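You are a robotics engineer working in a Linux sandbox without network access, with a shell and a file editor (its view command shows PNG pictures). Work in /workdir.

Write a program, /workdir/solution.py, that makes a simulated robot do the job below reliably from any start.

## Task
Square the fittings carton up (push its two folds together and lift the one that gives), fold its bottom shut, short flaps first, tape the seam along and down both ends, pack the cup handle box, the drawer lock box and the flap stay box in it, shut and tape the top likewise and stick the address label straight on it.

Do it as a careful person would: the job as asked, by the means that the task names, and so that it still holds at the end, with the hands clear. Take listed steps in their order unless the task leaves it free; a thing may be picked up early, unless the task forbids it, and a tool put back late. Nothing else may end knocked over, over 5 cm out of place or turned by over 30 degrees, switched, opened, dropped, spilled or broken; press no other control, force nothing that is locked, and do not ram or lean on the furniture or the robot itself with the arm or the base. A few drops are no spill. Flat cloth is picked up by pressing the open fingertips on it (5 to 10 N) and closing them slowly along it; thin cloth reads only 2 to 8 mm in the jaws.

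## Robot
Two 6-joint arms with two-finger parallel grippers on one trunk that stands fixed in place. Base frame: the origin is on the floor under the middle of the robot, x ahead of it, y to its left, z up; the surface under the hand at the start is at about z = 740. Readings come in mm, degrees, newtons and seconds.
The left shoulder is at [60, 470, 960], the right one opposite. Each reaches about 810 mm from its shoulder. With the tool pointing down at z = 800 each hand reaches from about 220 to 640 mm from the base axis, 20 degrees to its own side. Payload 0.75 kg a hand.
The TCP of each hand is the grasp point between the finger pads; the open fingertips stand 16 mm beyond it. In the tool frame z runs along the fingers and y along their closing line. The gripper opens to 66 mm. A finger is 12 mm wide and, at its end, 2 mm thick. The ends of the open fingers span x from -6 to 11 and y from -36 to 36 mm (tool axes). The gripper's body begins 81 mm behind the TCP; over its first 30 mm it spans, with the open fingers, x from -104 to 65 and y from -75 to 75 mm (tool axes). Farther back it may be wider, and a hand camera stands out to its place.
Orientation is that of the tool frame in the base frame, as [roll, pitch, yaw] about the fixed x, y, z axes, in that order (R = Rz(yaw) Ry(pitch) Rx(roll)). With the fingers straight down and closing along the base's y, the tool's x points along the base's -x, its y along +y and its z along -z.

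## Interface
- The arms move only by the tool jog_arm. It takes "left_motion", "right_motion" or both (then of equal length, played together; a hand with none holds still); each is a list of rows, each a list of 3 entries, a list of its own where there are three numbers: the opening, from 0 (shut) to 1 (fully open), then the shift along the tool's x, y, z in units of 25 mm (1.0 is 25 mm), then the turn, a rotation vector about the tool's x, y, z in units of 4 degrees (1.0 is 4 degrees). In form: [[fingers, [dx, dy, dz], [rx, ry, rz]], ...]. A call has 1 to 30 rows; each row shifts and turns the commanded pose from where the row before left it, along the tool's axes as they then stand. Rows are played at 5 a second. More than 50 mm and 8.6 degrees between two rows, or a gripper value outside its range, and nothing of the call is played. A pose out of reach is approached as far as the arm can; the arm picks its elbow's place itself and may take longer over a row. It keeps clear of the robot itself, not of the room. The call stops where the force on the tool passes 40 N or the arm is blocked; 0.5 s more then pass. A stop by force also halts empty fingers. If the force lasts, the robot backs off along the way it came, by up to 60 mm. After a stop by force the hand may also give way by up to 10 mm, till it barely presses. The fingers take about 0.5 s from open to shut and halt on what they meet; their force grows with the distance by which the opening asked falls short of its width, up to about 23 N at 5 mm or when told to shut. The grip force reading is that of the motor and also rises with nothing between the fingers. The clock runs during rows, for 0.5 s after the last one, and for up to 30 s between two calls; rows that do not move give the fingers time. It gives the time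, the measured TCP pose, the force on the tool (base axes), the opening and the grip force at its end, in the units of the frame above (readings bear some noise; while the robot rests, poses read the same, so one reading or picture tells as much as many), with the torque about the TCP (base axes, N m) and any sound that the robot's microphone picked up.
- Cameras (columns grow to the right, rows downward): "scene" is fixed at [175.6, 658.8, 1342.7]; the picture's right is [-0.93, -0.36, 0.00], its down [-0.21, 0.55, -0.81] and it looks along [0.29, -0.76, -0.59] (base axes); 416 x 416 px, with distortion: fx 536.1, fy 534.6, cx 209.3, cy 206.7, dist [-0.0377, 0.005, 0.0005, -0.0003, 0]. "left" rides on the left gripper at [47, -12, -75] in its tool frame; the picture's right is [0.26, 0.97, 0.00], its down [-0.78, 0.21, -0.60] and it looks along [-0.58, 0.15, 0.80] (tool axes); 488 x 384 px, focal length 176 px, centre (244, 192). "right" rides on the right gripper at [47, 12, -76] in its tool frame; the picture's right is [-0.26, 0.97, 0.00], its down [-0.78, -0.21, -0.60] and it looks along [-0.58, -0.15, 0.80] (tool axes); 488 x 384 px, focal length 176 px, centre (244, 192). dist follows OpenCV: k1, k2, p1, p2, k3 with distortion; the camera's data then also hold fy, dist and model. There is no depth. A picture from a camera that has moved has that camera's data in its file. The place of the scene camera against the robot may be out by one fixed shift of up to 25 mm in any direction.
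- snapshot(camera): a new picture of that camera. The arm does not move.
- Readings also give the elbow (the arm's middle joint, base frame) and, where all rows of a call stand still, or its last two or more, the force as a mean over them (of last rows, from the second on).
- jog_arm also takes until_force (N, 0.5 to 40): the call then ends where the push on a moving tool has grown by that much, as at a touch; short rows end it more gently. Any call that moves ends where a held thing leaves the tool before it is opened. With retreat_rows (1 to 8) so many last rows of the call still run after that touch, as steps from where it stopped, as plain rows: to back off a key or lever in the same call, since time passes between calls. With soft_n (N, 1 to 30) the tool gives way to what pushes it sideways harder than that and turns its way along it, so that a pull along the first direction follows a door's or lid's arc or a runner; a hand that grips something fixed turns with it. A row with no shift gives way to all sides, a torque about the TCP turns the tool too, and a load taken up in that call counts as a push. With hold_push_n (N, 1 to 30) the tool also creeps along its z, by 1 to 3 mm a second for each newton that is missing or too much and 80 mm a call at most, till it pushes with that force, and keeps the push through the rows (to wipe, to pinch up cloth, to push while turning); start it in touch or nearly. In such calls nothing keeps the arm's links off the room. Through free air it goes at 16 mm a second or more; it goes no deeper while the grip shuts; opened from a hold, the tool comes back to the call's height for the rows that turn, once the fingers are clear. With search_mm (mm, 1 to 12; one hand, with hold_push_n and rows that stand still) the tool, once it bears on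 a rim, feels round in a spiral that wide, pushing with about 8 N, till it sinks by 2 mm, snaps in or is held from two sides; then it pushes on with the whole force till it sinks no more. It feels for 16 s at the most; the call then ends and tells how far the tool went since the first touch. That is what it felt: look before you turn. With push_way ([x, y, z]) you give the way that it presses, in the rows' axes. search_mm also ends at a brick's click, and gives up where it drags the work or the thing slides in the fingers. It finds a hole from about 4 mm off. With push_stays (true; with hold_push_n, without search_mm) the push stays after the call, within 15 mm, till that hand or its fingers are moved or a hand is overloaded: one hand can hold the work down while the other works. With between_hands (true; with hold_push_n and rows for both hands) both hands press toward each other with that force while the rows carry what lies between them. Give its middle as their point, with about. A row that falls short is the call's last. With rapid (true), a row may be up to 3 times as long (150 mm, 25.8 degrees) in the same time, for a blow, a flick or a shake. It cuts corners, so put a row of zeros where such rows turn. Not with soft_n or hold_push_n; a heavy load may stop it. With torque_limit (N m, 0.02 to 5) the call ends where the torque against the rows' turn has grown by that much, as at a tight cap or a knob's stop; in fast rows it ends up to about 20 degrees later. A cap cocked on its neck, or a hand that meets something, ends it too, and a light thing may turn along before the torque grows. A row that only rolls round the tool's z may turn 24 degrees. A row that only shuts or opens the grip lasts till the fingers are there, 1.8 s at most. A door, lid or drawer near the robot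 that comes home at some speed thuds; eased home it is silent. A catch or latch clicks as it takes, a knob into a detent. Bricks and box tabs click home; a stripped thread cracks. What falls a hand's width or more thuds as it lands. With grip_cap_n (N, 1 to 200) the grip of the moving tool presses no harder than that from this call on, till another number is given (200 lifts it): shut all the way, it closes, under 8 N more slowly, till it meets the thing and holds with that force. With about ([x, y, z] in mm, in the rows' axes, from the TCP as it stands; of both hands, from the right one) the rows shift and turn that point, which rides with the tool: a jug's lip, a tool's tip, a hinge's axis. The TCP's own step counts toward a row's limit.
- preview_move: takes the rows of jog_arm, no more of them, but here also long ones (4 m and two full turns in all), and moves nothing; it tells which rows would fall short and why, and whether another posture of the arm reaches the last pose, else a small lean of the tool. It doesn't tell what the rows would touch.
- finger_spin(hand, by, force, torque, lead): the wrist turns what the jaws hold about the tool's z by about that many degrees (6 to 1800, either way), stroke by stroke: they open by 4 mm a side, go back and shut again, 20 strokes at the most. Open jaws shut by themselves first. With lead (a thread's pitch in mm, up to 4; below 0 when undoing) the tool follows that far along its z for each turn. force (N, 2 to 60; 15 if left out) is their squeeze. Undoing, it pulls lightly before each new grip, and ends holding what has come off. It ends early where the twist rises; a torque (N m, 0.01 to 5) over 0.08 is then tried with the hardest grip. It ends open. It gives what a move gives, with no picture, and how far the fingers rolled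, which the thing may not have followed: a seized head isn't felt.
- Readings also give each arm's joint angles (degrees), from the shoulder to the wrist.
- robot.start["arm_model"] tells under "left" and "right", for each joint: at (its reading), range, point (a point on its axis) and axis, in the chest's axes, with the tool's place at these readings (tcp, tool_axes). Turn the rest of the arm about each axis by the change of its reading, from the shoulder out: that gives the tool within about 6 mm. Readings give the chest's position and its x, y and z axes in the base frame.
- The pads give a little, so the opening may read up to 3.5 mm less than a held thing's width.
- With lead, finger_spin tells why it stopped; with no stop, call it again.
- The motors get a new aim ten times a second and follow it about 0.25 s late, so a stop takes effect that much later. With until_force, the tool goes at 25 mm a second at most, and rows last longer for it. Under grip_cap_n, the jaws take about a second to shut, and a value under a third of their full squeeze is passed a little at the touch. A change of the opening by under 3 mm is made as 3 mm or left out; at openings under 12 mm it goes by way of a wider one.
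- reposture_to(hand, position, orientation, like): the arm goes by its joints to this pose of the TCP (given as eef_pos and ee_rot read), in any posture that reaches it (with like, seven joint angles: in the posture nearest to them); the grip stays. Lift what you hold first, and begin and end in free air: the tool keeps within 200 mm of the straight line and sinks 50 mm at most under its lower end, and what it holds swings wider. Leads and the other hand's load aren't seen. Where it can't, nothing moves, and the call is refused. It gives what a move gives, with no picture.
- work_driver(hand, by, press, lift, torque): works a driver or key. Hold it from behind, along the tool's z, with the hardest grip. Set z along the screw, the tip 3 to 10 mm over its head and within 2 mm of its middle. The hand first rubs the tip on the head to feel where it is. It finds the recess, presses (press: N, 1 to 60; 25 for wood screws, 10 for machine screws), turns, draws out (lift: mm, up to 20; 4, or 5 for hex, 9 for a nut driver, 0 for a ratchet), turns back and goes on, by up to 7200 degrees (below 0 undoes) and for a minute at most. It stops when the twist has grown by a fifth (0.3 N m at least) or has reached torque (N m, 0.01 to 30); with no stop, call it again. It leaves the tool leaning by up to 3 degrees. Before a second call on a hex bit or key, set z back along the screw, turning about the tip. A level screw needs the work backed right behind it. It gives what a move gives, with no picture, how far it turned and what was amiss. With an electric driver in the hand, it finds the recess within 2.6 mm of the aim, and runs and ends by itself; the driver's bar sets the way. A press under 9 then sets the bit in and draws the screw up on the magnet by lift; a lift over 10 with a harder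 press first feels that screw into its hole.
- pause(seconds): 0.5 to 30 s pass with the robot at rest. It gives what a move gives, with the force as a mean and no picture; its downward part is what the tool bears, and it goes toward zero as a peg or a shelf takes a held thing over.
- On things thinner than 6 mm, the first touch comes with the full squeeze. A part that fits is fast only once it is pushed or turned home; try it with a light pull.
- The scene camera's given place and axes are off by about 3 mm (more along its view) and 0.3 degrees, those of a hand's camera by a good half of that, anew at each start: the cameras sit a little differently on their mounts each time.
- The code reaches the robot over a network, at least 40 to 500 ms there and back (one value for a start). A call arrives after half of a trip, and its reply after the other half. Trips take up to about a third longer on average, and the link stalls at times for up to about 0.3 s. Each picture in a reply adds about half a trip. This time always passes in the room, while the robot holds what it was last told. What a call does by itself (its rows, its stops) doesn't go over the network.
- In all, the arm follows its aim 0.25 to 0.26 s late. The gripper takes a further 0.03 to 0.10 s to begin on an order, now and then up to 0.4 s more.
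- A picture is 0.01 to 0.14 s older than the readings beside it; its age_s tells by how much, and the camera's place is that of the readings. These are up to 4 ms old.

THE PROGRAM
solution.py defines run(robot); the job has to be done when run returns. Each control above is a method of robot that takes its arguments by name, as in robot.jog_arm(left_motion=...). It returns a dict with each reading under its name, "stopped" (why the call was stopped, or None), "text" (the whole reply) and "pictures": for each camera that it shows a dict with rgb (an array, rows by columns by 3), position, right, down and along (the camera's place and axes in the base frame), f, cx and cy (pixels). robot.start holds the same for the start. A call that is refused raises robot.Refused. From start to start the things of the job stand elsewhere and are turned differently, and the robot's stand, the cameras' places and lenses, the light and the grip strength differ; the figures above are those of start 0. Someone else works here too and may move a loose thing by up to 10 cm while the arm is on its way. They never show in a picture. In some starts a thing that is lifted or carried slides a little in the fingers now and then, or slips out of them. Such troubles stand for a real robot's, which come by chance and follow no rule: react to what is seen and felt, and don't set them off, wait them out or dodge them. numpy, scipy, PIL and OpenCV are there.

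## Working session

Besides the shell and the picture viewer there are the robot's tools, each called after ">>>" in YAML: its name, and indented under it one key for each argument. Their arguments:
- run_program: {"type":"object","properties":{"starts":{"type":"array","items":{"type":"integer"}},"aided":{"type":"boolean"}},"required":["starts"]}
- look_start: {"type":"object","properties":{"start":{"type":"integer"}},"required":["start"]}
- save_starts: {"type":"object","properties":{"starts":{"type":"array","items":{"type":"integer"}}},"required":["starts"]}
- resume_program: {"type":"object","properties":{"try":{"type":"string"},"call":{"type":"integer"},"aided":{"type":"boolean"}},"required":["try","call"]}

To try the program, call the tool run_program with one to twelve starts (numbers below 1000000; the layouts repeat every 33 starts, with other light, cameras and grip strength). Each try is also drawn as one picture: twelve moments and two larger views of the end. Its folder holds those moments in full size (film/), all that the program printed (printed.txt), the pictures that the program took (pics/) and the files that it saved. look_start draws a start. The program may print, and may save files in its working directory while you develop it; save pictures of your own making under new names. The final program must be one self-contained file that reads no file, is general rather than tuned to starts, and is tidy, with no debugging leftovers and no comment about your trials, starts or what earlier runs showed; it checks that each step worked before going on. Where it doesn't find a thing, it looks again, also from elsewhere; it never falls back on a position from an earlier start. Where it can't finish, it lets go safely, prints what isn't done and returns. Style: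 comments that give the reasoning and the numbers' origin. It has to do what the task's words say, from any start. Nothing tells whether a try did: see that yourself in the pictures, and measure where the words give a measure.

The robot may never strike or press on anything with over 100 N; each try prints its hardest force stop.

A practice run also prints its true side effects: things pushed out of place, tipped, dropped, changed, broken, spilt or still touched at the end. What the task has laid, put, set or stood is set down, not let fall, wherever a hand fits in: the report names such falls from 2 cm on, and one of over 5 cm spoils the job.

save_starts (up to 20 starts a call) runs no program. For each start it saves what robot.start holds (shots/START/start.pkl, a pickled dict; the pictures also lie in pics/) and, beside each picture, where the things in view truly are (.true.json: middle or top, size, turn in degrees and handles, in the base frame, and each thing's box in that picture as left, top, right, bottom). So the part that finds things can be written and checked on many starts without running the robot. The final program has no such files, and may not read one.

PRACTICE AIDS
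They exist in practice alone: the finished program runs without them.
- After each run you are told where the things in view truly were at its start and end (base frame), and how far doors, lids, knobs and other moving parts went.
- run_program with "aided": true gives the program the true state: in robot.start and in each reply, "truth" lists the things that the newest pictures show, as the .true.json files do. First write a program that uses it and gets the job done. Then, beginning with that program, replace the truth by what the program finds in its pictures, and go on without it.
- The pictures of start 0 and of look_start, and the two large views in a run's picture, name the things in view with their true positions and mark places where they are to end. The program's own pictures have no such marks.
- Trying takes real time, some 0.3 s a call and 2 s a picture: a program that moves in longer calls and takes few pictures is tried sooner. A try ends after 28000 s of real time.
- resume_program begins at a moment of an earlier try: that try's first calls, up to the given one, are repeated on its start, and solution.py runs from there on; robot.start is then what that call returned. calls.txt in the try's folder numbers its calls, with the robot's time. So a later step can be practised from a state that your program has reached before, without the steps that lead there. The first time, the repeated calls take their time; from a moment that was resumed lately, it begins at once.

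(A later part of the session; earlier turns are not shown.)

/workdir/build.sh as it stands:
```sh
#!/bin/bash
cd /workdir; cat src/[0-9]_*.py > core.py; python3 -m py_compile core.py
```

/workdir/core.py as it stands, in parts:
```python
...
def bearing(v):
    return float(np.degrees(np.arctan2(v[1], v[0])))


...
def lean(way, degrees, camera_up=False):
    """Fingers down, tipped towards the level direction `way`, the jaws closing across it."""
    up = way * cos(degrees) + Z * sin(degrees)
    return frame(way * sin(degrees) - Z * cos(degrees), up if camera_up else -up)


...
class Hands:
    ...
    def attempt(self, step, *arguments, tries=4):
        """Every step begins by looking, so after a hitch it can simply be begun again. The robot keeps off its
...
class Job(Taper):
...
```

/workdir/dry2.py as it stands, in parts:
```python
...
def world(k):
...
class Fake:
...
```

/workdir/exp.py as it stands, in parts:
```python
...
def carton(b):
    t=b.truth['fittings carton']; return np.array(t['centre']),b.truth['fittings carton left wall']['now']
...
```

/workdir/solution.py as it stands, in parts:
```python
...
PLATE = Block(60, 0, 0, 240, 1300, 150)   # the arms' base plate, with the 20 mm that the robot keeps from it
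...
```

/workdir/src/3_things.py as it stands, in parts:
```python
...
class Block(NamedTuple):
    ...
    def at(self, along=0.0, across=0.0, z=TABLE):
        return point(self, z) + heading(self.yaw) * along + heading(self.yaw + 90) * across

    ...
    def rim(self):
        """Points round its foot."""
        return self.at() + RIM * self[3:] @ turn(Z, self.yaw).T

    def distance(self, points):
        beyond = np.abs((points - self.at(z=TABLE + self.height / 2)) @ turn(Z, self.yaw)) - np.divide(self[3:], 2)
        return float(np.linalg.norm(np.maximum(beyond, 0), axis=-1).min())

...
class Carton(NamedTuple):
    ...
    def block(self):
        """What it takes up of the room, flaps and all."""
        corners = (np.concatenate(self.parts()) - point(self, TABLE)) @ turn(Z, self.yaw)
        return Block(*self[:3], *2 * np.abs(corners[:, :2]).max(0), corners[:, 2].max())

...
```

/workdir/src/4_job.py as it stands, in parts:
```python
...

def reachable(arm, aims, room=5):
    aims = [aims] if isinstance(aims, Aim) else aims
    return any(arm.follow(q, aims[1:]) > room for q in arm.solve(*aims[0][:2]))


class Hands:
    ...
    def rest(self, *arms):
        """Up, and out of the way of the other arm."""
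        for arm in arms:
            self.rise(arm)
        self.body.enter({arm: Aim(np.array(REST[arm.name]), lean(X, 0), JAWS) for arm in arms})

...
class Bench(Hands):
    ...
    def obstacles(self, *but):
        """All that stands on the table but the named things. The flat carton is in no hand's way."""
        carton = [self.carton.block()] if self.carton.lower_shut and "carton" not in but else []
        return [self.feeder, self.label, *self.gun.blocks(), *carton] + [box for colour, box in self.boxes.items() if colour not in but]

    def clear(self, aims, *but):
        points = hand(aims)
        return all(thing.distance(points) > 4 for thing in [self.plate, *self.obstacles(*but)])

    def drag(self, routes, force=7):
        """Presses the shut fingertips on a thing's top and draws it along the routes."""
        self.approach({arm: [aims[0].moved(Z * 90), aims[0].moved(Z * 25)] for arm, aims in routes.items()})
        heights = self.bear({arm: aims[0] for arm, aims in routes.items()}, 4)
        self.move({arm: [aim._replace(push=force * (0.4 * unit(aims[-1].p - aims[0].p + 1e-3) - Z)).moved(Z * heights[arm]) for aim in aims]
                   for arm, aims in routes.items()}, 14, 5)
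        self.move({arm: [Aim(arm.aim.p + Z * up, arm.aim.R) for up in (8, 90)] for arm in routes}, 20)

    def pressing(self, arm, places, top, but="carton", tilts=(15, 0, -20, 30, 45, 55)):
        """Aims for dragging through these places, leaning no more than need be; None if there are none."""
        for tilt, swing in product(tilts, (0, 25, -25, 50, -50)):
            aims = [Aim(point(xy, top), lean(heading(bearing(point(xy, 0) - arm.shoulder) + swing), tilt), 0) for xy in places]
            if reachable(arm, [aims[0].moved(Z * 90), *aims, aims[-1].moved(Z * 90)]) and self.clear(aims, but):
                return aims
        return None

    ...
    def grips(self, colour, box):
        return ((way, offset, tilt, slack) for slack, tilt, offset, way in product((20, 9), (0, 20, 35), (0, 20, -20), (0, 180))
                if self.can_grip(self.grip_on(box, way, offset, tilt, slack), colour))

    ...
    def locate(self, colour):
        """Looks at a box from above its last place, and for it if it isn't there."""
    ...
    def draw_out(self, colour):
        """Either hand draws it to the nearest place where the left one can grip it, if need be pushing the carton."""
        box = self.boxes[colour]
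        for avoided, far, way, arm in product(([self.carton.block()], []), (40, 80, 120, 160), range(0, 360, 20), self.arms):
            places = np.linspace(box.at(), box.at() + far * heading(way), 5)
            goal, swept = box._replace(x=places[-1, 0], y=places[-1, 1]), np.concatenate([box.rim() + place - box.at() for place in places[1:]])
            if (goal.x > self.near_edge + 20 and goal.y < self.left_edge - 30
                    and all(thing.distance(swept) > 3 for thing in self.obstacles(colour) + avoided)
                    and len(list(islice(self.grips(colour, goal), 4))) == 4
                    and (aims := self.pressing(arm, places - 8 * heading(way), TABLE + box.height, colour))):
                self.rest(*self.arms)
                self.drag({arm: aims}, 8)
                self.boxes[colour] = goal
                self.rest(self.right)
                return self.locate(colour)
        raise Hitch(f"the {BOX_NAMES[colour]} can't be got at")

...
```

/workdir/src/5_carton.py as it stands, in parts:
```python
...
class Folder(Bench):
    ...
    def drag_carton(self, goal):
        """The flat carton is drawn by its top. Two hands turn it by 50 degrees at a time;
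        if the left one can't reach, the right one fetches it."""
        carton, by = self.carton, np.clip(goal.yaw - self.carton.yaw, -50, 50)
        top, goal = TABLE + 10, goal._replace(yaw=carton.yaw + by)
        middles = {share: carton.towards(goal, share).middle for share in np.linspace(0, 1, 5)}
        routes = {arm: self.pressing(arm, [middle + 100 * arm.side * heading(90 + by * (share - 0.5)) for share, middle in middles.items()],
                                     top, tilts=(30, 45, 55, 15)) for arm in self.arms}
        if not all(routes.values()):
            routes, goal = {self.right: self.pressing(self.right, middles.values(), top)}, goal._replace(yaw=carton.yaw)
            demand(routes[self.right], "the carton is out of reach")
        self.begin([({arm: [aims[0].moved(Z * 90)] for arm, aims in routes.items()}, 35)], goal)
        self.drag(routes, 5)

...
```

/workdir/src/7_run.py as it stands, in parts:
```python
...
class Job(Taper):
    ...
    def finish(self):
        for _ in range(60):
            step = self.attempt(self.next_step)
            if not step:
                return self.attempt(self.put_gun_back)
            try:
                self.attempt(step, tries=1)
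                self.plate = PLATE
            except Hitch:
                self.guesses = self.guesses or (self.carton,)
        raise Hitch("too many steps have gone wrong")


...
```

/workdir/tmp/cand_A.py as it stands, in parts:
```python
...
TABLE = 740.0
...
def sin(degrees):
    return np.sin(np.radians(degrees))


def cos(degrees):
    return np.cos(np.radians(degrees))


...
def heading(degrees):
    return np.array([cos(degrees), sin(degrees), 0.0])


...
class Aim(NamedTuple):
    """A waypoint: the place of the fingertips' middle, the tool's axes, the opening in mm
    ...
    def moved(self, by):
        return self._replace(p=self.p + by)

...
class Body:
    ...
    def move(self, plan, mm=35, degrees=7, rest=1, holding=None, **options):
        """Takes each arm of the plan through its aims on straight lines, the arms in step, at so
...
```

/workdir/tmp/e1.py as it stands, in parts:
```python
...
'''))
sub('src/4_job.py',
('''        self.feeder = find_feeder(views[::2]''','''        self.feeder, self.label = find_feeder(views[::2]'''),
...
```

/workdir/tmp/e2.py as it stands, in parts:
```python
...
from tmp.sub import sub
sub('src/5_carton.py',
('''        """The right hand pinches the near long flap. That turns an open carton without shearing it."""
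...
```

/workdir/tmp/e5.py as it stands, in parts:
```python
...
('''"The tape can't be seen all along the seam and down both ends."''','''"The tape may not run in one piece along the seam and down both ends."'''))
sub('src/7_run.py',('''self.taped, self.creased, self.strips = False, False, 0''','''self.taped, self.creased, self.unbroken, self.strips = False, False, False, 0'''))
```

```bash
cd /workdir && cat > tmp/e200.py <<'EOF'
from tmp.sub import sub
sub('src/4_job.py',
('''def reachable(arm, aims, room=5):''','''def hover(aim):
    """Well above the aim, and drawn back as the hand leans, or the arm would have to stretch for it."""
    return aim.moved(Z * 90 - aim.R[:, 2] * (40, 40, 0))


def reachable(arm, aims, room=5):'''),
('''[aims[0].moved(Z * 90), aims[0].moved(Z * 25)] for''','''[hover(aims[0]), aims[0].moved(Z * 25)] for'''),
('''        self.move({arm: [Aim(arm.aim.p + Z * up, arm.aim.R) for up in (8, 90)] for arm in routes}, 20)
''','''        self.move({arm: [Aim(arm.aim.p + Z * 8, arm.aim.R), hover(Aim(*arm.aim[:2]))] for arm in routes}, 20)
'''),
('''tilts=(15, 0, -20, 30, 45, 55)):''','''tilts=(15, 0, -20, 30, 37, 45, 55)):'''),
('''product(tilts, (0, 25, -25, 50, -50)):''','''product(tilts, (0, 25, -25, 50, -50, 12, -12, 37, -37)):'''),
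('''            if reachable(arm, [aims[0].moved(Z * 90), *aims, aims[-1].moved(Z * 90)]) and self.clear(aims, but):''',
'''            if reachable(arm, [hover(aims[0]), *aims, hover(aims[-1])]) and self.clear(aims, but):'''),
('''        """Either hand draws it to the nearest place where the left one can grip it, if need be pushing the carton."""
        box = self.boxes[colour]
        for avoided, far, way, arm in product(([self.carton.block()], []), (40, 80, 120, 160), range(0, 360, 20), self.arms):
            places = np.linspace(box.at(), box.at() + far * heading(way), 5)
            goal, swept = box._replace(x=places[-1, 0], y=places[-1, 1]), np.concatenate([box.rim() + place - box.at() for place in places[1:]])
            if (goal.x > self.near_edge + 20 and goal.y < self.left_edge - 30
                    and all(thing.distance(swept) > 3 for thing in self.obstacles(colour) + avoided)
                    and len(list(islice(self.grips(colour, goal), 4))) == 4
                    and (aims := self.pressing(arm, places - 8 * heading(way), TABLE + box.height, colour))):
                self.rest(*self.arms)
                self.drag({arm: aims}, 8)
                self.boxes[colour] = goal
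                self.rest(self.right)
                return self.locate(colour)
''','''        """Either hand draws it to the nearest place where the left one can grip it, if need be by one end or pushing the carton."""
        box = self.boxes[colour]

        @cache
        def goal(far, way, pushing):
            there = box._replace(x=box.x + far * cos(way), y=box.y + far * sin(way))
            swept = np.concatenate([box.rim() + far * share * heading(way) for share in (0.25, 0.5, 0.75, 1)])
            return (there.x > self.near_edge + 20 and there.y < self.left_edge - 30
                    and all(thing.distance(swept) > 3 for thing in self.obstacles(colour) + [self.carton.block()] * (not pushing))
                    and len(list(islice(self.grips(colour, there), 4))) == 4 and there)

        for along, pushing, far, way, arm in product((0, 28, -28), (False, True), (40, 80, 120, 160, 200), range(0, 360, 20), self.arms):
            places = box.at(along) + np.outer(np.linspace(-8, far - 8, 5), heading(way))
            if goal(far, way, pushing) and (aims := self.pressing(arm, places, TABLE + box.height, colour)):
                self.rest(*self.arms)
                self.drag({arm: aims}, 8)
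                self.boxes[colour] = goal(far, way, pushing)
                self.rest(self.right)
                return self.locate(colour)
'''))
sub('src/5_carton.py',('''[aims[0].moved(Z * 90)] for arm, aims in routes''','''[hover(aims[0])] for arm, aims in routes'''))
EOF
python3 -m tmp.e200 && ./build.sh && sed -n 1,42p src/3_things.py && time python3 -m tmp.r208 | tail -1; python3 -m tmp.mcpark 1 2 4; python3 -m tmp.mcpark 3 4 4 ; python3 -m tmp.mcpark 4 5 19; python3 -m tmp.mcpark 5 6 18
```

```text
# ---------------------------------------------------------------- the things and their shapes

CORNERS = np.array(list(product((-0.5, 0.5), repeat=3)))
RIM = np.array([(a, b, 0) for side in (-0.5, 0.5) for share in np.linspace(-0.5, 0.5, 9) for a, b in ((side, share), (share, side))])
RING = np.array([(cos(a), sin(a), z) for a in range(0, 360, 15) for z in (-0.5, 0.5)])
BOXES = {"red": (90, 45, 35), "blue": (85, 52, 40), "green": (100, 55, 42)}   # in the order of packing
BOX_NAMES = {"blue": "drawer lock box", "red": "flap stay box", "green": "cup handle box"}


def placed(parts, p, R):
    return [p + corners @ R.T for corners in parts]


class Block(NamedTuple):
    """A cuboid that stands on the table, its length along the yaw."""
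    x: float
    y: float
    yaw: float
    length: float
    width: float
    height: float

    def at(self, along=0.0, across=0.0, z=TABLE):
        return point(self, z) + heading(self.yaw) * along + heading(self.yaw + 90) * across

    def corners(self):
        return self.at(z=TABLE + self.height / 2) + CORNERS * self[3:] @ turn(Z, self.yaw).T

    def rim(self):
        """Points round its foot."""
        return self.at() + RIM * self[3:] @ turn(Z, self.yaw).T

    def distance(self, points):
        beyond = np.abs((points - self.at(z=TABLE + self.height / 2)) @ turn(Z, self.yaw)) - np.divide(self[3:], 2)
        return float(np.linalg.norm(np.maximum(beyond, 0), axis=-1).min())

    def apart(self, other):
        return min(self.distance(other.rim()), other.distance(self.rim()))


ok Block(x=np.float64(622.7164445504818), y=np.float64(111.57699122507685), yaw=-41, length=90, width=45, height=35)
1 4 red [626.  31.  -7.] feeder [577. 141.   0.] left ['red'] {"park: the flap stay box can't be got at"} [] 17s
1 of 1
0 of 1
0 of 1
0 of 1
real	0m0.713s
user	0m0.856s
sys	0m0.020s
```

```bash
cd /workdir && cat > tmp/r209.py <<'EOF'
import sys; sys.argv=['x']
import dry2, core, numpy as np
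from core import *
dry2.SEED=11; dry2.WORLD=w=dry2.world(4)
J=dry2.J=Job(dry2.Fake()); J.attempt(J.survey)
J.boxes['red']=box=J.boxes['red']._replace(x=626,y=31,yaw=-7); print(J.boxes,J.feeder,J.left.offset,J.right.offset)
for along in (0,-28):
 for arm in J.arms:
  print(along,arm.name)
  for tilt in (15,25,30,37,45,55,65):
    s=''
    for swing in (-50,-37,-25,-12,0,12,25,37,50):
      aim=Aim(box.at(along,0,TABLE+box.height),lean(heading(bearing(box.at()-arm.shoulder)+swing),tilt),0)
      s+=' '+'.r'[bool(reachable(arm,[hover(aim),aim]))]+'.c'[J.clear([aim],'red')]
    print(tilt,s)
EOF
python3 -m tmp.r209
```

```text
{'red': Block(x=626, y=31, yaw=-7, length=90, width=45, height=35), 'blue': Block(x=417.969242284964, y=234.23896730414205, yaw=179.3246956677448, length=85, width=52, height=40), 'green': Block(x=325.0798201896647, y=27.292312952263167, yaw=-75.37473774419328, length=100, width=55, height=42)} Block(x=np.float64(576.7468025515343), y=np.float64(140.59734004872988), yaw=0.4394516646724309, length=118, width=120, height=75) [ 2.  0.  0.  4. -2. -2.] [ 0. -0. -0. -1. -1.  2.]
0 left
15  .c .c .c .c .c .c .c .c .c
25  .. .. .. .. .. .c .c .c .c
30  .. .. .. .. .. .. .c .c .c
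37  .. .. .. .. .. .. .. .c .c
45  .. .. .. r. r. r. .. .. .c
55  .. .. r. r. .. r. r. .. .c
65  .. .. r. r. .. r. r. .. ..
0 right
15  .c .c .c .c .c .c .c .c .c
25  .c .c .c .c .c .c .c .c .c
30  .c .c .c .c .c .c .c .c .c
37  .c .c .c .c .c .c .c .c .c
45  .. .. .c .c .c .c .c .c .c
55  .. .. .c .c .c .c .c .c .c
65  .. .. .c .c .c .c .c .c .c
-28 left
15  .c .c .. .c .c .c .c .c .c
25  .. .. .. .. .. .. .c .c .c
30  .. .. .. r. r. r. .c .c .c
37  .. .. r. r. r. r. r. .c .c
45  .. r. r. r. r. r. r. .. .c
55  .. r. r. r. .. r. r. r. .c
65  .. r. r. r. r. r. r. .. .c
-28 right
15  .c .c .c .c .c .c .c .c .c
25  .c .c .c .c .c .c .c .c .c
30  .c .c .c .c .c .c .c .c .c
37  .c .c .c .c .c .c .c .c .c
45  .. .. .c .c .c .c .c .c .c
55  .. .. .c .c .c rc .c .c .c
65  .. .. .c .c .c .c .c .c .c
```

```bash
cd /workdir && cat > tmp/e201.py <<'EOF'
from tmp.sub import sub
sub('src/7_run.py',
('''        for _ in range(60):
            step = self.attempt(self.next_step)''','''        hitches = 0   # in a row
        for _ in range(70):
            step = self.attempt(self.next_step)'''),
('''                self.plate = PLATE
            except Hitch:
                self.guesses = self.guesses or (self.carton,)
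''','''                self.plate, hitches = PLATE, 0
            except Hitch:
                self.guesses, hitches = self.guesses or (self.carton,), hitches + 1
                if hitches == 12:
                    raise
'''))
EOF
python3 -m tmp.e201 && ./build.sh && python3 dry2.py 30 15 5 2>&1 | tail -12; cat fresh.py; cat sm.sh tl.sh; cp fresh.py solution.py; cat runs/118_start213/calls.txt | awk 'NR<=330' | grep -v snapshot | wc -l
```

```text
30 ok {'t': 1018, 'calls': 376, 'pics': 121, 'rep': 16} cpu 9
   !! prepare: right hits gun  @[ 375. -584.  748.]
15 ok {'t': 1158, 'calls': 430, 'pics': 135, 'rep': 17} cpu 26
5 ok {'t': 1174, 'calls': 436, 'pics': 138, 'rep': 15} cpu 12
   !! prepare: right hits gun  @[ 365. -590.  748.]
import sys; sys.path.insert(0,'/workdir')
import dev
def run(robot): dev.run(robot,maxh=8)
#!/bin/bash
# sm.sh run... : one-line step history + hitches
for r in "$@"; do for d in $(ls -d /workdir/runs/${r}*); do echo "$(basename $d): $(grep '^== \(CP\|STEP\|HITCH\|stopped\)\|Traceback\|Error' $d/log.txt | sed -E "s/== CP ([0-9]+).*/\1/; s/== STEP /:/; s/== HITCH Hitch\((.*)\)/ !!\1 /; s/fold_//; s/_flaps//" | cut -c1-120 | tr '\n' ' ' | sed 's/ :/:/g')"; done; done
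#!/bin/bash
# tl.sh run cp [skip] [count]: log from a checkpoint on, terse
d=$(ls -d /workdir/runs/${1}* | sort | tail -1); n=$(grep -n "== CP $2 " $d/log.txt | head -1 | cut -d: -f1)
tail -n +$((n+${3:-0})) $d/log.txt | sed 's/  */ /g; s/\[ /[/g; s/\. / /g; s/\.\]/]/g; s/ o66//g; s/ t[0-9]* / /' | sed -E "s/ (back|front|left|right)B=(90|89)//g; s/ (left|right)W=[0-9]+//g" | awk '/^ heard/{sub(/^ heard /,""); gsub(/, /,""); h=" <"$0">"; next} {print substr($0,1,'${W:-120}') h; h=""}' | head -${4:-40}
261
```

View /workdir/runs/118_start213/film.png

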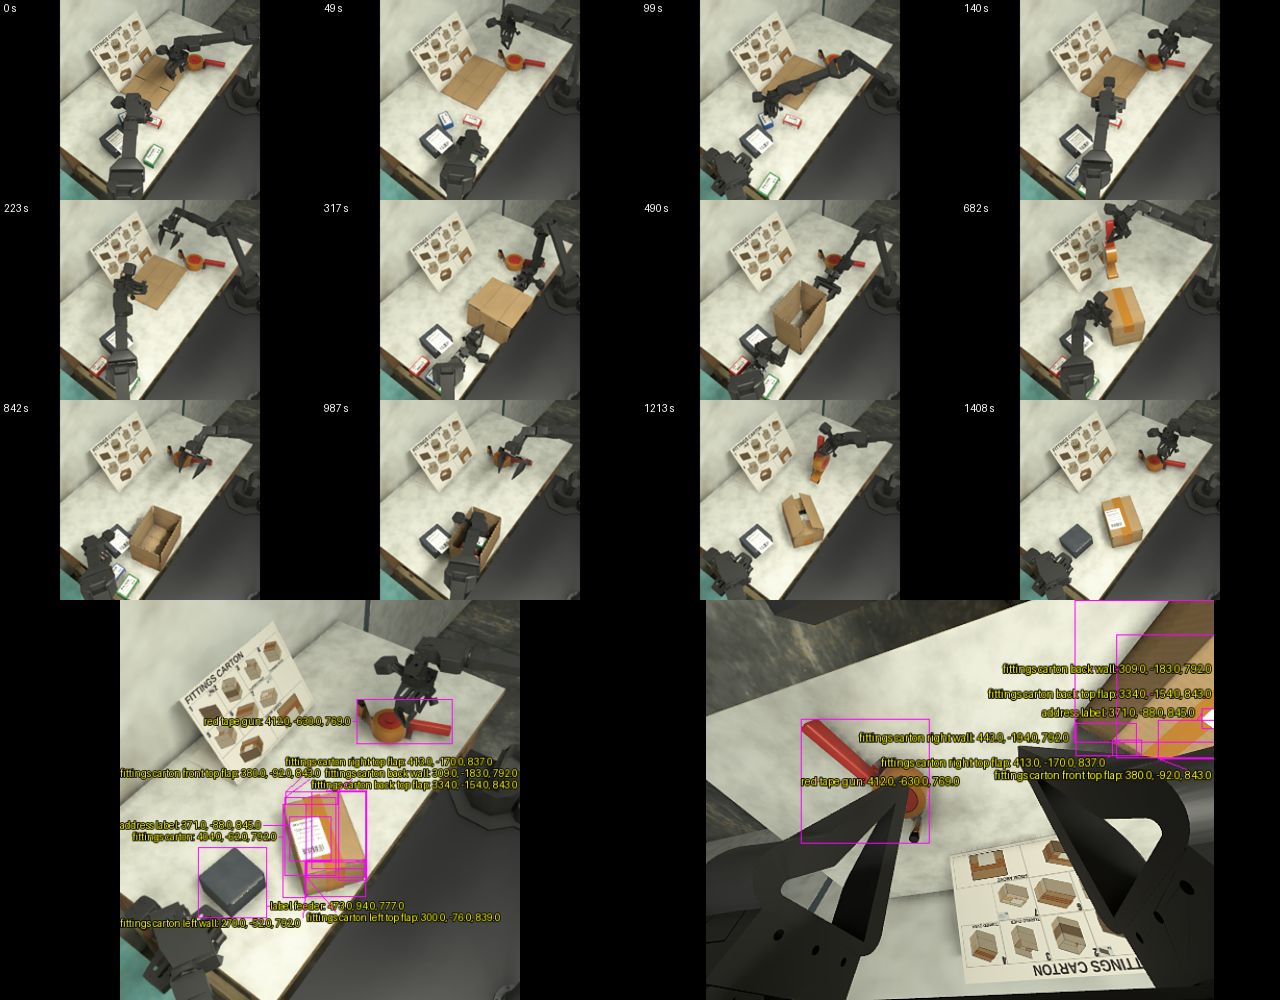

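>>> run_program:
  starts: [208,213,206,209,212]
  aided: true

```text
start 208: the program ran to its end; ended at 1344 s after 736 calls; force stops 1, the hardest at 40 N; side effects: carton label is still touched; picture: runs/119_start208/film.png
truly, at the start (base frame, mm): fittings carton middle [459.0, -52.0, 742.0], turned -78.0 degrees; cup handle box middle [440.0, 275.0, 761.0], turned -164.0 degrees; fittings carton inside top [416.0, -62.0, 818.0], turned -78.0 degrees; drawer lock box middle [477.0, 159.0, 760.0], turned 131.0 degrees; flap stay box middle [598.0, 137.0, 757.0], turned -45.0 degrees; address label middle [632.0, 284.0, 815.0], turned -55.0 degrees; fittings carton left bottom flap middle [369.0, -36.0, 748.0], turned to 0.0 degrees (shut 90.0, open 0.0); fittings carton front bottom flap middle [372.0, -71.0, 742.0], turned to 0.0 degrees (shut 90.0, open 0.0); fittings carton back bottom flap middle [403.0, -217.0, 751.0], turned to 0.0 degrees (shut 90.0, open 0.0); fittings carton left wall middle [452.0, -18.0, 748.0], turned to 2.0 degrees (shut 90.0, open 0.0); fittings carton right bottom flap middle [415.0, -251.0, 744.0], turned to -0.0 degrees (shut 90.0, open 0.0); fittings carton back wall middle [490.0, -199.0, 751.0], turned to 178.0 degrees (shut 90.0, open 0.0); fittings carton right wall middle [498.0, -233.0, 744.0], turned to 2.0 degrees (shut 90.0, open 0.0); fittings carton left top flap middle [535.0, 0.0, 748.0], turned to 0.0 degrees (shut 90.0, open 0.0); fittings carton front top flap middle [546.0, -34.0, 742.0], turned to 0.0 degrees (shut 90.0, open 0.0); label feeder middle [654.0, 299.0, 777.0], turned -55.0 degrees
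truly, at the end (base frame, mm): fittings carton middle [450.0, -66.0, 792.0], turned -38.0 degrees; address label middle [283.0, 285.0, 962.0], turned 53.0 degrees; fittings carton back top flap middle [383.0, -160.0, 843.0], turned to 90.0 degrees (shut 90.0, open 0.0); fittings carton back wall middle [360.0, -190.0, 792.0], turned to 92.6 degrees (shut 90.0, open 0.0); red tape gun middle [492.0, -608.0, 769.0], turned 15.0 degrees; fittings carton right top flap middle [462.0, -175.0, 838.0], turned to 91.3 degrees (shut 90.0, open 0.0); fittings carton right wall middle [493.0, -197.0, 792.0], turned to 87.4 degrees (shut 90.0, open 0.0); fittings carton left top flap middle [348.0, -81.0, 839.0], turned to 89.7 degrees (shut 90.0, open 0.0); fittings carton front top flap middle [426.0, -96.0, 843.0], turned to 90.0 degrees (shut 90.0, open 0.0); label feeder middle [654.0, 299.0, 777.0], turned -55.0 degrees; fittings carton left wall middle [317.0, -59.0, 792.0], turned to 87.4 degrees (shut 90.0, open 0.0)
truly, parts that move: fittings carton left bottom flap turns from 90 (shut) to 0 (open) degrees: 0 at the start, 0 to 161.8 on the way, 89.7 at the end; fittings carton front bottom flap turns from 90 (shut) to 0 (open) degrees: 0 at the start, -3.4 to 90.4 on the way, 90 at the end; fittings carton back bottom flap turns from 90 (shut) to 0 (open) degrees: 0 at the start, -1.5 to 90.4 on the way, 90 at the end; fittings carton left wall turns from 90 (shut) to 0 (open) degrees: 2 at the start, 2 to 135 on the way, 87.4 at the end; fittings carton right bottom flap turns from 90 (shut) to 0 (open) degrees: -0 at the start, -0 to 164.3 on the way, 89.7 at the end; fittings carton back wall turns from 90 (shut) to 0 (open) degrees: 178 at the start, 45 to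 178 on the way, 92.6 at the end; fittings carton right wall turns from 90 (shut) to 0 (open) degrees: 2 at the start, 2 to 135 on the way, 87.4 at the end; fittings carton left top flap turns from 90 (shut) to 0 (open) degrees: 0 at the start, 0 to 159.5 on the way, 89.7 at the end
park: the drawer lock box has been moved
park: the thing has left the fingers
tape: stopped in row 1 (right hand): the force on the tool passed its limit at 40 N (the readings are from after the stop); the commanded pose is now the measured one
address: the label isn't on the carton
next step: the carton isn't to be seen as it should be
next step: the carton isn't to be seen as it should be
next step: the carton isn't to be seen as it should be
next step: the carton isn't to be seen as it should be

start 213: the program ran to its end; ended at 591 s after 356 calls; force stops 0; side effects: fittings carton front bottom is still touched; picture: runs/119_start213/film.png
truly, at the start (base frame, mm): cup handle box middle [284.0, 47.0, 761.0], turned -84.0 degrees; fittings carton inside top [524.0, -294.0, 818.0], turned -86.0 degrees; drawer lock box middle [524.0, -33.0, 760.0], turned -27.0 degrees; flap stay box middle [406.0, -111.0, 757.0], turned -167.0 degrees; address label middle [447.0, 97.0, 815.0], turned -98.0 degrees; fittings carton left bottom flap middle [481.0, -261.0, 748.0], turned to 0.0 degrees (shut 90.0, open 0.0); label feeder middle [473.0, 94.0, 777.0], turned -98.0 degrees; fittings carton front bottom flap middle [480.0, -296.0, 742.0], turned to 0.0 degrees (shut 90.0, open 0.0); fittings carton back bottom flap middle [489.0, -446.0, 751.0], turned to 0.0 degrees (shut 90.0, open 0.0); fittings carton left wall middle [566.0, -256.0, 748.0], turned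 to 2.0 degrees (shut 90.0, open 0.0); fittings carton back wall middle [578.0, -441.0, 751.0], turned to 178.0 degrees (shut 90.0, open 0.0); fittings carton left top flap middle [651.0, -251.0, 748.0], turned to 0.0 degrees (shut 90.0, open 0.0); fittings carton front top flap middle [657.0, -285.0, 742.0], turned to 0.0 degrees (shut 90.0, open 0.0); fittings carton back top flap middle [666.0, -435.0, 751.0], turned to 0.0 degrees (shut 90.0, open 0.0); red tape gun middle [416.0, -633.0, 769.0], turned 21.0 degrees; leaflet middle [797.0, -370.0, 873.0], turned -87.0 degrees
truly, at the end (base frame, mm): fittings carton middle [270.0, -57.0, 793.0], turned -85.0 degrees; cup handle box middle [291.0, 226.0, 761.0], turned -85.0 degrees; drawer lock box middle [389.0, 233.0, 760.0], turned -90.0 degrees; flap stay box middle [478.0, 237.0, 757.0], turned 91.0 degrees; address label middle [447.0, 97.0, 815.0], turned -98.0 degrees; fittings carton right wall middle [312.0, -177.0, 862.0], turned to 81.3 degrees (shut 90.0, open 0.0); fittings carton right top flap middle [389.0, -171.0, 825.0], turned to -0.1 degrees (shut 90.0, open 0.0); fittings carton right bottom flap middle [236.0, -183.0, 898.0], turned to 0.0 degrees (shut 90.0, open 0.0); fittings carton front top flap middle [351.0, -51.0, 757.0], turned to 1.8 degrees (shut 90.0, open 0.0); fittings carton front bottom flap middle [190.0, -63.0, 831.0], turned to -0.0 degrees (shut 90.0, open 0.0); fittings carton back wall middle [337.0, -74.0, 931.0], turned to 98.7 degrees (shut 90.0, open 0.0); fittings carton back top flap middle [417.0, -68.0, 893.0], turned to 0.0 degrees (shut 90.0, open 0.0); fittings carton back bottom flap middle [257.0, -81.0, 969.0], turned to 0.0 degrees (shut 90.0, open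 0.0); fittings carton left wall middle [295.0, 46.0, 862.0], turned to 81.3 degrees (shut 90.0, open 0.0); fittings carton left top flap middle [371.0, 52.0, 826.0], turned to 0.1 degrees (shut 90.0, open 0.0); fittings carton left bottom flap middle [218.0, 40.0, 899.0], turned to -0.9 degrees (shut 90.0, open 0.0)
truly, parts that move: fittings carton left bottom flap turns from 90 (shut) to 0 (open) degrees: 0 at the start, -1.2 to 0 on the way, -0.9 at the end; fittings carton front bottom flap turns from 90 (shut) to 0 (open) degrees: 0 at the start, -0.2 to 0.3 on the way, -0 at the end; fittings carton back bottom flap turns from 90 (shut) to 0 (open) degrees: 0 at the start, 0 to 0 on the way, 0 at the end; fittings carton left wall turns from 90 (shut) to 0 (open) degrees: 2 at the start, 2 to 135 on the way, 81.3 at the end; fittings carton back wall turns from 90 (shut) to 0 (open) degrees: 178 at the start, 45 to 178 on the way, 98.7 at the end; fittings carton left top flap turns from 90 (shut) to 0 (open) degrees: 0 at the start, 0 to 0.1 on the way, 0.1 at the end; fittings carton front top flap turns from 90 (shut) to 0 (open) degrees: 0 at the start, 0 to 7.6 on the way, 1.8 at the end; fittings carton back top flap turns from 90 (shut) to 0 (open) degrees: 0 at the start, 0 to 0 on the way, 0 at the end
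roll: row 4 (row 4: the arm would meet the robot's body; short by 21.0 mm and 2.0 degrees)
roll: row 4 (row 4: the arm would meet the robot's body; short by 22.0 mm and 0.0 degrees)
roll: the carton has been moved
roll: the carton has been moved
roll: row 4 (row 4: the arm would meet the robot's body; short by 25.0 mm and 0.0 degrees)
roll: the carton has been moved
roll: the carton has been moved
roll: the carton has been moved
roll: the carton has been moved

start 206: the program ran to its end; ended at 1128 s after 586 calls; force stops 0; side effects: none; picture: runs/119_start206/film.png
truly, at the start (base frame, mm): fittings carton middle [465.0, -109.0, 742.0], turned -81.0 degrees; cup handle box middle [361.0, 233.0, 761.0], turned 177.0 degrees; fittings carton inside top [420.0, -116.0, 818.0], turned -81.0 degrees; drawer lock box middle [307.0, 97.0, 760.0], turned 126.0 degrees; flap stay box middle [446.0, 141.0, 757.0], turned -24.0 degrees; address label middle [549.0, 184.0, 815.0], turned -91.0 degrees; fittings carton left bottom flap middle [375.0, -88.0, 748.0], turned to 0.0 degrees (shut 90.0, open 0.0); fittings carton front bottom flap middle [377.0, -123.0, 742.0], turned to 0.0 degrees (shut 90.0, open 0.0); fittings carton left wall middle [459.0, -75.0, 748.0], turned to 2.0 degrees (shut 90.0, open 0.0); fittings carton back bottom flap middle [400.0, -271.0, 751.0], turned to 0.0 degrees (shut 90.0, open 0.0); label feeder middle [575.0, 183.0, 777.0], turned -91.0 degrees; fittings carton back wall middle [488.0, -258.0, 751.0], turned to 178.0 degrees (shut 90.0, open 0.0); fittings carton right bottom flap middle [409.0, -305.0, 744.0], turned to -0.0 degrees (shut 90.0, open 0.0); fittings carton left top flap middle [543.0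, -62.0, 748.0], turned to 0.0 degrees (shut 90.0, open 0.0); fittings carton front top flap middle [552.0, -96.0, 742.0], turned to 0.0 degrees (shut 90.0, open 0.0); fittings carton right wall middle [493.0, -292.0, 744.0], turned to 2.0 degrees (shut 90.0, open 0.0)
truly, at the end (base frame, mm): fittings carton middle [415.0, -68.0, 792.0], turned -42.0 degrees; address label middle [380.0, -92.0, 846.0], turned -131.0 degrees; fittings carton back top flap middle [338.0, -154.0, 843.0], turned to 90.1 degrees (shut 90.0, open 0.0); fittings carton right top flap middle [418.0, -175.0, 838.0], turned to 91.7 degrees (shut 90.0, open 0.0); fittings carton back wall middle [312.0, -182.0, 792.0], turned to 90.5 degrees (shut 90.0, open 0.0); red tape gun middle [526.0, -551.0, 769.0], turned -13.0 degrees; fittings carton right wall middle [446.0, -200.0, 792.0], turned to 89.5 degrees (shut 90.0, open 0.0); label feeder middle [575.0, 183.0, 777.0], turned -91.0 degrees; fittings carton front top flap middle [389.0, -96.0, 843.0], turned to 90.4 degrees (shut 90.0, open 0.0); fittings carton left top flap middle [309.0, -75.0, 838.0], turned to 92.4 degrees (shut 90.0, open 0.0); fittings carton left wall middle [281.0, -50.0, 792.0], turned to 89.5 degrees (shut 90.0, open 0.0)
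truly, parts that move: fittings carton left bottom flap turns from 90 (shut) to 0 (open) degrees: 0 at the start, 0 to 162.6 on the way, 89.7 at the end; fittings carton front bottom flap turns from 90 (shut) to 0 (open) degrees: 0 at the start, -3.5 to 90.3 on the way, 90 at the end; fittings carton left wall turns from 90 (shut) to 0 (open) degrees: 2 at the start, 2 to 135 on the way, 89.5 at the end; fittings carton back bottom flap turns from 90 (shut) to 0 (open) degrees: 0 at the start, -1.5 to 90.3 on the way, 90 at the end; fittings carton back wall turns from 90 (shut) to 0 (open) degrees: 178 at the start, 45 to 178 on the way, 90.5 at the end; fittings carton right bottom flap turns from 90 (shut) to 0 (open) degrees: -0 at the start, -0 to 160.6 on the way, 89.7 at the end; fittings carton left top flap turns from 90 (shut) to 0 (open) degrees: 0 at the start, 0 to 164.7 on the way, 92.4 at the end; fittings carton front top flap turns from 90 (shut) to 0 (open) degrees: 0 at the start, 0 to 90.5 on the way, 90.4 at the end
tape: the thing has left the fingers
tape: the thing has left the fingers

start 209: the program ran to its end; ended at 1111 s after 636 calls; force stops 0; side effects: none; picture: runs/119_start209/film.png
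truly, at the start (base frame, mm): cup handle box middle [418.0, 203.0, 761.0], turned 33.0 degrees; fittings carton inside top [237.0, -48.0, 818.0], turned -72.0 degrees; drawer lock box middle [281.0, 166.0, 760.0], turned -178.0 degrees; flap stay box middle [491.0, 68.0, 757.0], turned -40.0 degrees; address label middle [543.0, 199.0, 815.0], turned -86.0 degrees; fittings carton back wall middle [326.0, -177.0, 751.0], turned to 178.0 degrees (shut 90.0, open 0.0); fittings carton back top flap middle [411.0, -149.0, 751.0], turned to 0.0 degrees (shut 90.0, open 0.0); fittings carton front top flap middle [364.0, -6.0, 742.0], turned to 0.0 degrees (shut 90.0, open 0.0); fittings carton left wall middle [268.0, -1.0, 748.0], turned to 2.0 degrees (shut 90.0, open 0.0); fittings carton left top flap middle [349.0, 26.0, 748.0], turned to 0.0 degrees (shut 90.0, open 0.0); fittings carton back bottom flap middle [242.0, -204.0, 751.0], turned to 0.0 degrees (shut 90.0, open 0.0); fittings carton front bottom flap middle [195.0, -62.0, 742.0], turned to 0.0 degrees (shut 90.0, open 0.0); fittings carton left bottom flap middle [188.0, -27.0, 748.0], turned to 0.0 degrees (shut 90.0, open 0.0); label feeder middle [569.0, 201.0, 777.0], turned -86.0 degrees; leaflet middle [704.0, -101.0, 873.0], turned -98.0 degrees
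truly, at the end (base frame, mm): fittings carton middle [398.0, -69.0, 792.0], turned -39.0 degrees; address label middle [370.0, -99.0, 845.0], turned -129.0 degrees; red tape gun middle [430.0, -501.0, 769.0], turned 32.0 degrees; fittings carton back top flap middle [329.0, -162.0, 843.0], turned to 90.0 degrees (shut 90.0, open 0.0); fittings carton right top flap middle [408.0, -178.0, 839.0], turned to 89.9 degrees (shut 90.0, open 0.0); fittings carton back wall middle [305.0, -191.0, 792.0], turned to 91.6 degrees (shut 90.0, open 0.0); fittings carton right wall middle [438.0, -201.0, 792.0], turned to 88.4 degrees (shut 90.0, open 0.0); label feeder middle [569.0, 201.0, 777.0], turned -86.0 degrees; fittings carton front top flap middle [374.0, -99.0, 843.0], turned to 90.2 degrees (shut 90.0, open 0.0); fittings carton left top flap middle [295.0, -83.0, 838.0], turned to 91.3 degrees (shut 90.0, open 0.0)
truly, parts that move: fittings carton back wall turns from 90 (shut) to 0 (open) degrees: 178 at the start, 45 to 178 on the way, 91.6 at the end; fittings carton back top flap turns from 90 (shut) to 0 (open) degrees: 0 at the start, -1.4 to 90.4 on the way, 90 at the end; fittings carton front top flap turns from 90 (shut) to 0 (open) degrees: 0 at the start, -0.3 to 90.4 on the way, 90.2 at the end; fittings carton left wall turns from 90 (shut) to 0 (open) degrees: 2 at the start, 2 to 135 on the way, 88.4 at the end; fittings carton left top flap turns from 90 (shut) to 0 (open) degrees: 0 at the start, 0 to 164.1 on the way, 91.3 at the end; fittings carton back bottom flap turns from 90 (shut) to 0 (open) degrees: 0 at the start, 0 to 90.4 on the way, 90 at the end; fittings carton front bottom flap turns from 90 (shut) to 0 (open) degrees: 0 at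 the start, -3 to 90.4 on the way, 90 at the end; fittings carton left bottom flap turns from 90 (shut) to 0 (open) degrees: 0 at the start, 0 to 161 on the way, 89.7 at the end
park: the flap stay box has been moved
pack: the thing has left the fingers

start 212: the program ran to its end; ended at 1106 s after 573 calls; force stops 0; side effects: none; picture: runs/119_start212/film.png
truly, at the start (base frame, mm): cup handle box middle [414.0, 154.0, 761.0], turned 162.0 degrees; fittings carton inside top [498.0, -189.0, 818.0], turned -94.0 degrees; drawer lock box middle [328.0, -3.0, 760.0], turned 177.0 degrees; flap stay box middle [482.0, -8.0, 757.0], turned 162.0 degrees; address label middle [622.0, 61.0, 815.0], turned -98.0 degrees; fittings carton back bottom flap middle [444.0, -335.0, 751.0], turned to 0.0 degrees (shut 90.0, open 0.0); fittings carton left bottom flap middle [460.0, -151.0, 748.0], turned to 0.0 degrees (shut 90.0, open 0.0); fittings carton front bottom flap middle [454.0, -186.0, 742.0], turned to 0.0 degrees (shut 90.0, open 0.0); fittings carton right bottom flap middle [446.0, -371.0, 744.0], turned to -0.0 degrees (shut 90.0, open 0.0); label feeder middle [647.0, 58.0, 777.0], turned -98.0 degrees; fittings carton back wall middle [533.0, -341.0, 751.0], turned to 178.0 degrees (shut 90.0, open 0.0); fittings carton left wall middle [545.0, -157.0, 748.0], turned to 2.0 degrees (shut 90.0, open 0.0); fittings carton right wall middle [530.0, -376.0, 744.0], turned to 2.0 degrees (shut 90.0, open 0.0); fittings carton back top flap middle [621.0, -347.0, 751.0], turned to 0.0 degrees (shut 90.0, open 0.0); fittings carton left top flap middle [630.0, -162.0, 748.0], turned to 0.0 degrees (shut 90.0, open 0.0); fittings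 carton front top flap middle [631.0, -198.0, 742.0], turned to 0.0 degrees (shut 90.0, open 0.0)
truly, at the end (base frame, mm): fittings carton middle [408.0, -74.0, 792.0], turned -40.0 degrees; address label middle [375.0, -102.0, 845.0], turned -131.0 degrees; red tape gun middle [457.0, -592.0, 769.0], turned 11.0 degrees; fittings carton back top flap middle [335.0, -164.0, 843.0], turned to 90.1 degrees (shut 90.0, open 0.0); fittings carton right top flap middle [415.0, -182.0, 838.0], turned to 91.7 degrees (shut 90.0, open 0.0); fittings carton back wall middle [311.0, -193.0, 792.0], turned to 91.0 degrees (shut 90.0, open 0.0); fittings carton right wall middle [445.0, -206.0, 792.0], turned to 89.0 degrees (shut 90.0, open 0.0); fittings carton front top flap middle [384.0, -104.0, 843.0], turned to 90.4 degrees (shut 90.0, open 0.0); fittings carton left top flap middle [304.0, -86.0, 838.0], turned to 92.5 degrees (shut 90.0, open 0.0)
truly, parts that move: fittings carton back bottom flap turns from 90 (shut) to 0 (open) degrees: 0 at the start, 0 to 90.4 on the way, 90 at the end; fittings carton left bottom flap turns from 90 (shut) to 0 (open) degrees: 0 at the start, 0 to 163.2 on the way, 89.7 at the end; fittings carton front bottom flap turns from 90 (shut) to 0 (open) degrees: 0 at the start, -3.7 to 90.4 on the way, 90 at the end; fittings carton right bottom flap turns from 90 (shut) to 0 (open) degrees: -0 at the start, -0 to 164.2 on the way, 89.7 at the end; fittings carton back wall turns from 90 (shut) to 0 (open) degrees: 178 at the start, 45 to 178 on the way, 91 at the end; fittings carton left wall turns from 90 (shut) to 0 (open) degrees: 2 at the start, 2 to 135 on the way, 89 at the end; fittings carton right wall turns from 90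 (shut) to 0 (open) degrees: 2 at the start, 2 to 135 on the way, 89 at the end; fittings carton back top flap turns from 90 (shut) to 0 (open) degrees: 0 at the start, -0.8 to 90.5 on the way, 90.1 at the end
```

```bash
cd /workdir; ./sm.sh 119_start208 119_start213 | cut -c1-1800; grep -n "== CP" runs/119_start208/log.txt | tail -7
```

```text
119_start208:  !!'the drawer lock box has been moved'   !!'the thing has left the fingers'  99:square 114:square 140:roll 158:short 177:long 189:long 206:tape 261:roll 274:roll 285:roll 296:roll 308:roll 320:pack 332:pack 364:pack 370:pack 401:pack 407:pack 438:pack 444:short 454:long 466:long 483:tape  !!'stopped in row 1 (right hand): the force on the tool passed its limit at 40 N (the readings are from after the stop) 521:tape 589:tape 647:address  !!"the label isn't on the carton"  692  !!"the carton isn't to be seen as it should be"  703  !!"the carton isn't to be seen as it should be"  714  !!"the carton isn't to be seen as it should be"  725  !!"the carton isn't to be seen as it should be"   !!"the carton isn't to be seen as it should be"  == stopped 
119_start213: 117:square 134:square 148:square 171:roll  !!"row 4 (row 4: the arm would meet the robot's body; short by 21.0 mm and 2.0 degrees)"  199:roll 218:roll  !!"row 4 (row 4: the arm would meet the robot's body; short by 22.0 mm and 0.0 degrees)"  238:roll  !!'the carton has been moved'  253:roll  !!'the carton has been moved'  268:roll  !!"row 4 (row 4: the arm would meet the robot's body; short by 25.0 mm and 0.0 degrees)"  291:roll  !!'the carton has been moved'  306:roll  !!'the carton has been moved'  321:roll 331:roll  !!'the carton has been moved'  346:roll  !!'the carton has been moved'  == stopped 
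536:== CP 521  t903
606:== CP 589  t1041
672:== CP 647  t1168
728:== CP 692  t1263
739:== CP 703  t1283
750:== CP 714  t1304
761:== CP 725  t1324
```

```bash
cd /workdir && W=230 ./tl.sh 119_start208 647 0 58
```

```text
== CP 647 t1168
#648 r [481 -629 1040] e[2 -4 -1] F[0 -1 -2]
#650 l [320 -44 948] e[0 1 1] F[-2 4 0] | r [489 -214 948] e[-1 0 -7] F[0 0 1]
 find_carton [404.5 -129.3 141.6 90 88 90 90 0 1 ] agree 0.94 in[403 -127 748] -38 backT=90 backW=92 frontT=90 leftT=90 rightT=91
 tape_seen [1 1 1] agree 0.94 true [406.0, -649.0, 769.0] 15.0 0
 tape_seen [1 1 1] agree 0.94 true [406.0, -649.0, 769.0] 15.0 0
== STEP address
#653 l [320 -44 1010] e[1 2 1] F[0 -1 -2]
#654 r [489 -214 1010] e[0 0 -9] F[-6 -2 -2]
#655 l [310 330 1000] e[-2 2 -2] F[3 -1 0] | r [310 -450 1000] e[-2 1 -4] F[3 0 1]
#656 l [591 251 959] e[-2 1 1] F[-5 2 0]
 label_seen 1.0 agree 0.54 true [632.0, 284.0, 815.0] -55.0 0
 label_seen 1.0 agree 0.63 true [632.0, 284.0, 815.0] -55.0 0
 label_seen 1.0 agree 0.54 true [632.0, 284.0, 815.0] -55.0 0
 label_seen 1.0 agree 0.63 true [632.0, 284.0, 815.0] -55.0 0
 label_seen 1.0 agree 0.06 true [632.0, 284.0, 815.0] -55.0 0
 label_seen 1.0 agree 0.05 true [632.0, 284.0, 815.0] -55.0 0
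 label_seen 1.0 agree 0.17 true [632.0, 284.0, 815.0] -55.0 0
 label_seen 0.0 agree 0.00 true [632.0, 284.0, 815.0] -55.0 0
 find_feeder [[666.2 302.1 33.7 118 120 75 ]
 [639.2 284.6 34.4 114 76 75.5]] agree 0.63 true [654.0, 299.0, 777.0] -55.0 0
 label_seen 1.0 agree 0.63 true [632.0, 284.0, 815.0] -55.0 0
#658 l [543 218 885] e[-1 3 -3] F[3 -2 -1] o26
#659 l [572 238 825] e[0 1 1] F[-2 3 2] o26
#660 l [604 260 814] e[0 2 -1] F[-1 2 2] o26
#661 l [604 260 814] e[1 2 7] F[-11 4 12] o0
#662 l [580 244 820] e[2 1 -1] F[3 -3 -3] o0
#663 l [534 213 945] e[0 2 -1] F[0 0 -3] o0
#664 l [431 -108 983] e[4 2 -6] F[-3 6 -2] o0 | r [525 -182 936] e[-2 -2 -9] F[-4 -2 -1] o0
#665 l [431 -108 963] e[3 4 -12] F[2 -4 1] o0 | r [509 -170 906] e[-3 -1 -10] F[5 2 -1] o0
 still_there 1.0 agree 0.98 [-1 1.2 -1.6]
#668 l [392 -77 859] e[0 -1 8] F[0 0 1] o0
#669 r [458 -130 874] e[-1 1 2] F[5 2 -1] o0
#670 r [458 -130 858] e[-2 1 2] F[1 1 1] o0
#671 r [458 -130 858] e[-2 0 0] F[-1 -1 0] o0
#672 r [458 -130 856] e[-2 0 -1] F[-2 0 1] o0
#673 r [458 -130 854] e[-2 0 -2] F[-2 0 2] o0
#674 r [458 -130 853] e[-1 0 0] F[-1 0 3] o0
#675 r [458 -130 851] e[0 0 1] F[0 1 2] o0
#676 r [458 -130 850] e[0 0 2] F[-1 -1 5] o0
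#677 l [364 -56 861] e[-1 0 4] F[2 -4 0] o13
#678 l [321 -21 939] e[-2 2 5] F[2 -4 -1] o13
#681 r [456 -128 860] e[2 -2 0] F[0 -1 -1] o40
#682 r [470 -139 938] e[3 -2 0] F[0 0 -2] o0
#683 l [320 -45 948] e[-1 0 6] F[0 2 0] | r [489 -214 948] e[1 -1 0] F[-6 -2 -1]
 find_carton [403.9 -128.2 141.8 90 88 90 90 0 1 ] agree 0.92 in[402 -126 748] -38 backT=90 backW=93 frontT=90 leftT=90 rightT=91
 label_skew FAILED the label isn't on the carton [np.float64(0.6195699868363317)]
== HITCH Hitch("the label isn't on the carton")
#686 l [318 -44 954] e[1 0 0] F[0 1 1]
#687 r [490 -215 948] e[0 0 -6] F[-2 0 1]
#688 l [295 -21 1007] e[1 0 -4] F[1 -4 0]
#688 r [490 -215 948] e[0 0 -6] F[-3 0 -1]
#689 l [295 -21 1010] e[0 2 -7] F[1 -1 -2]
#690 l [310 330 1000] e[-1 1 -1] F[2 -2 0]
#691 r [490 -215 1010] e[0 -2 -7] F[-6 -2 -1]
#692 r [310 -450 1000] e[-1 0 -5] F[3 0 0]
== CP 692 t1263
#693 l [319 -44 948] e[1 1 -4] F[-2 4 0] | r [489 -213 948] e[-1 -1 -10] F[-5 -2 -1]
```

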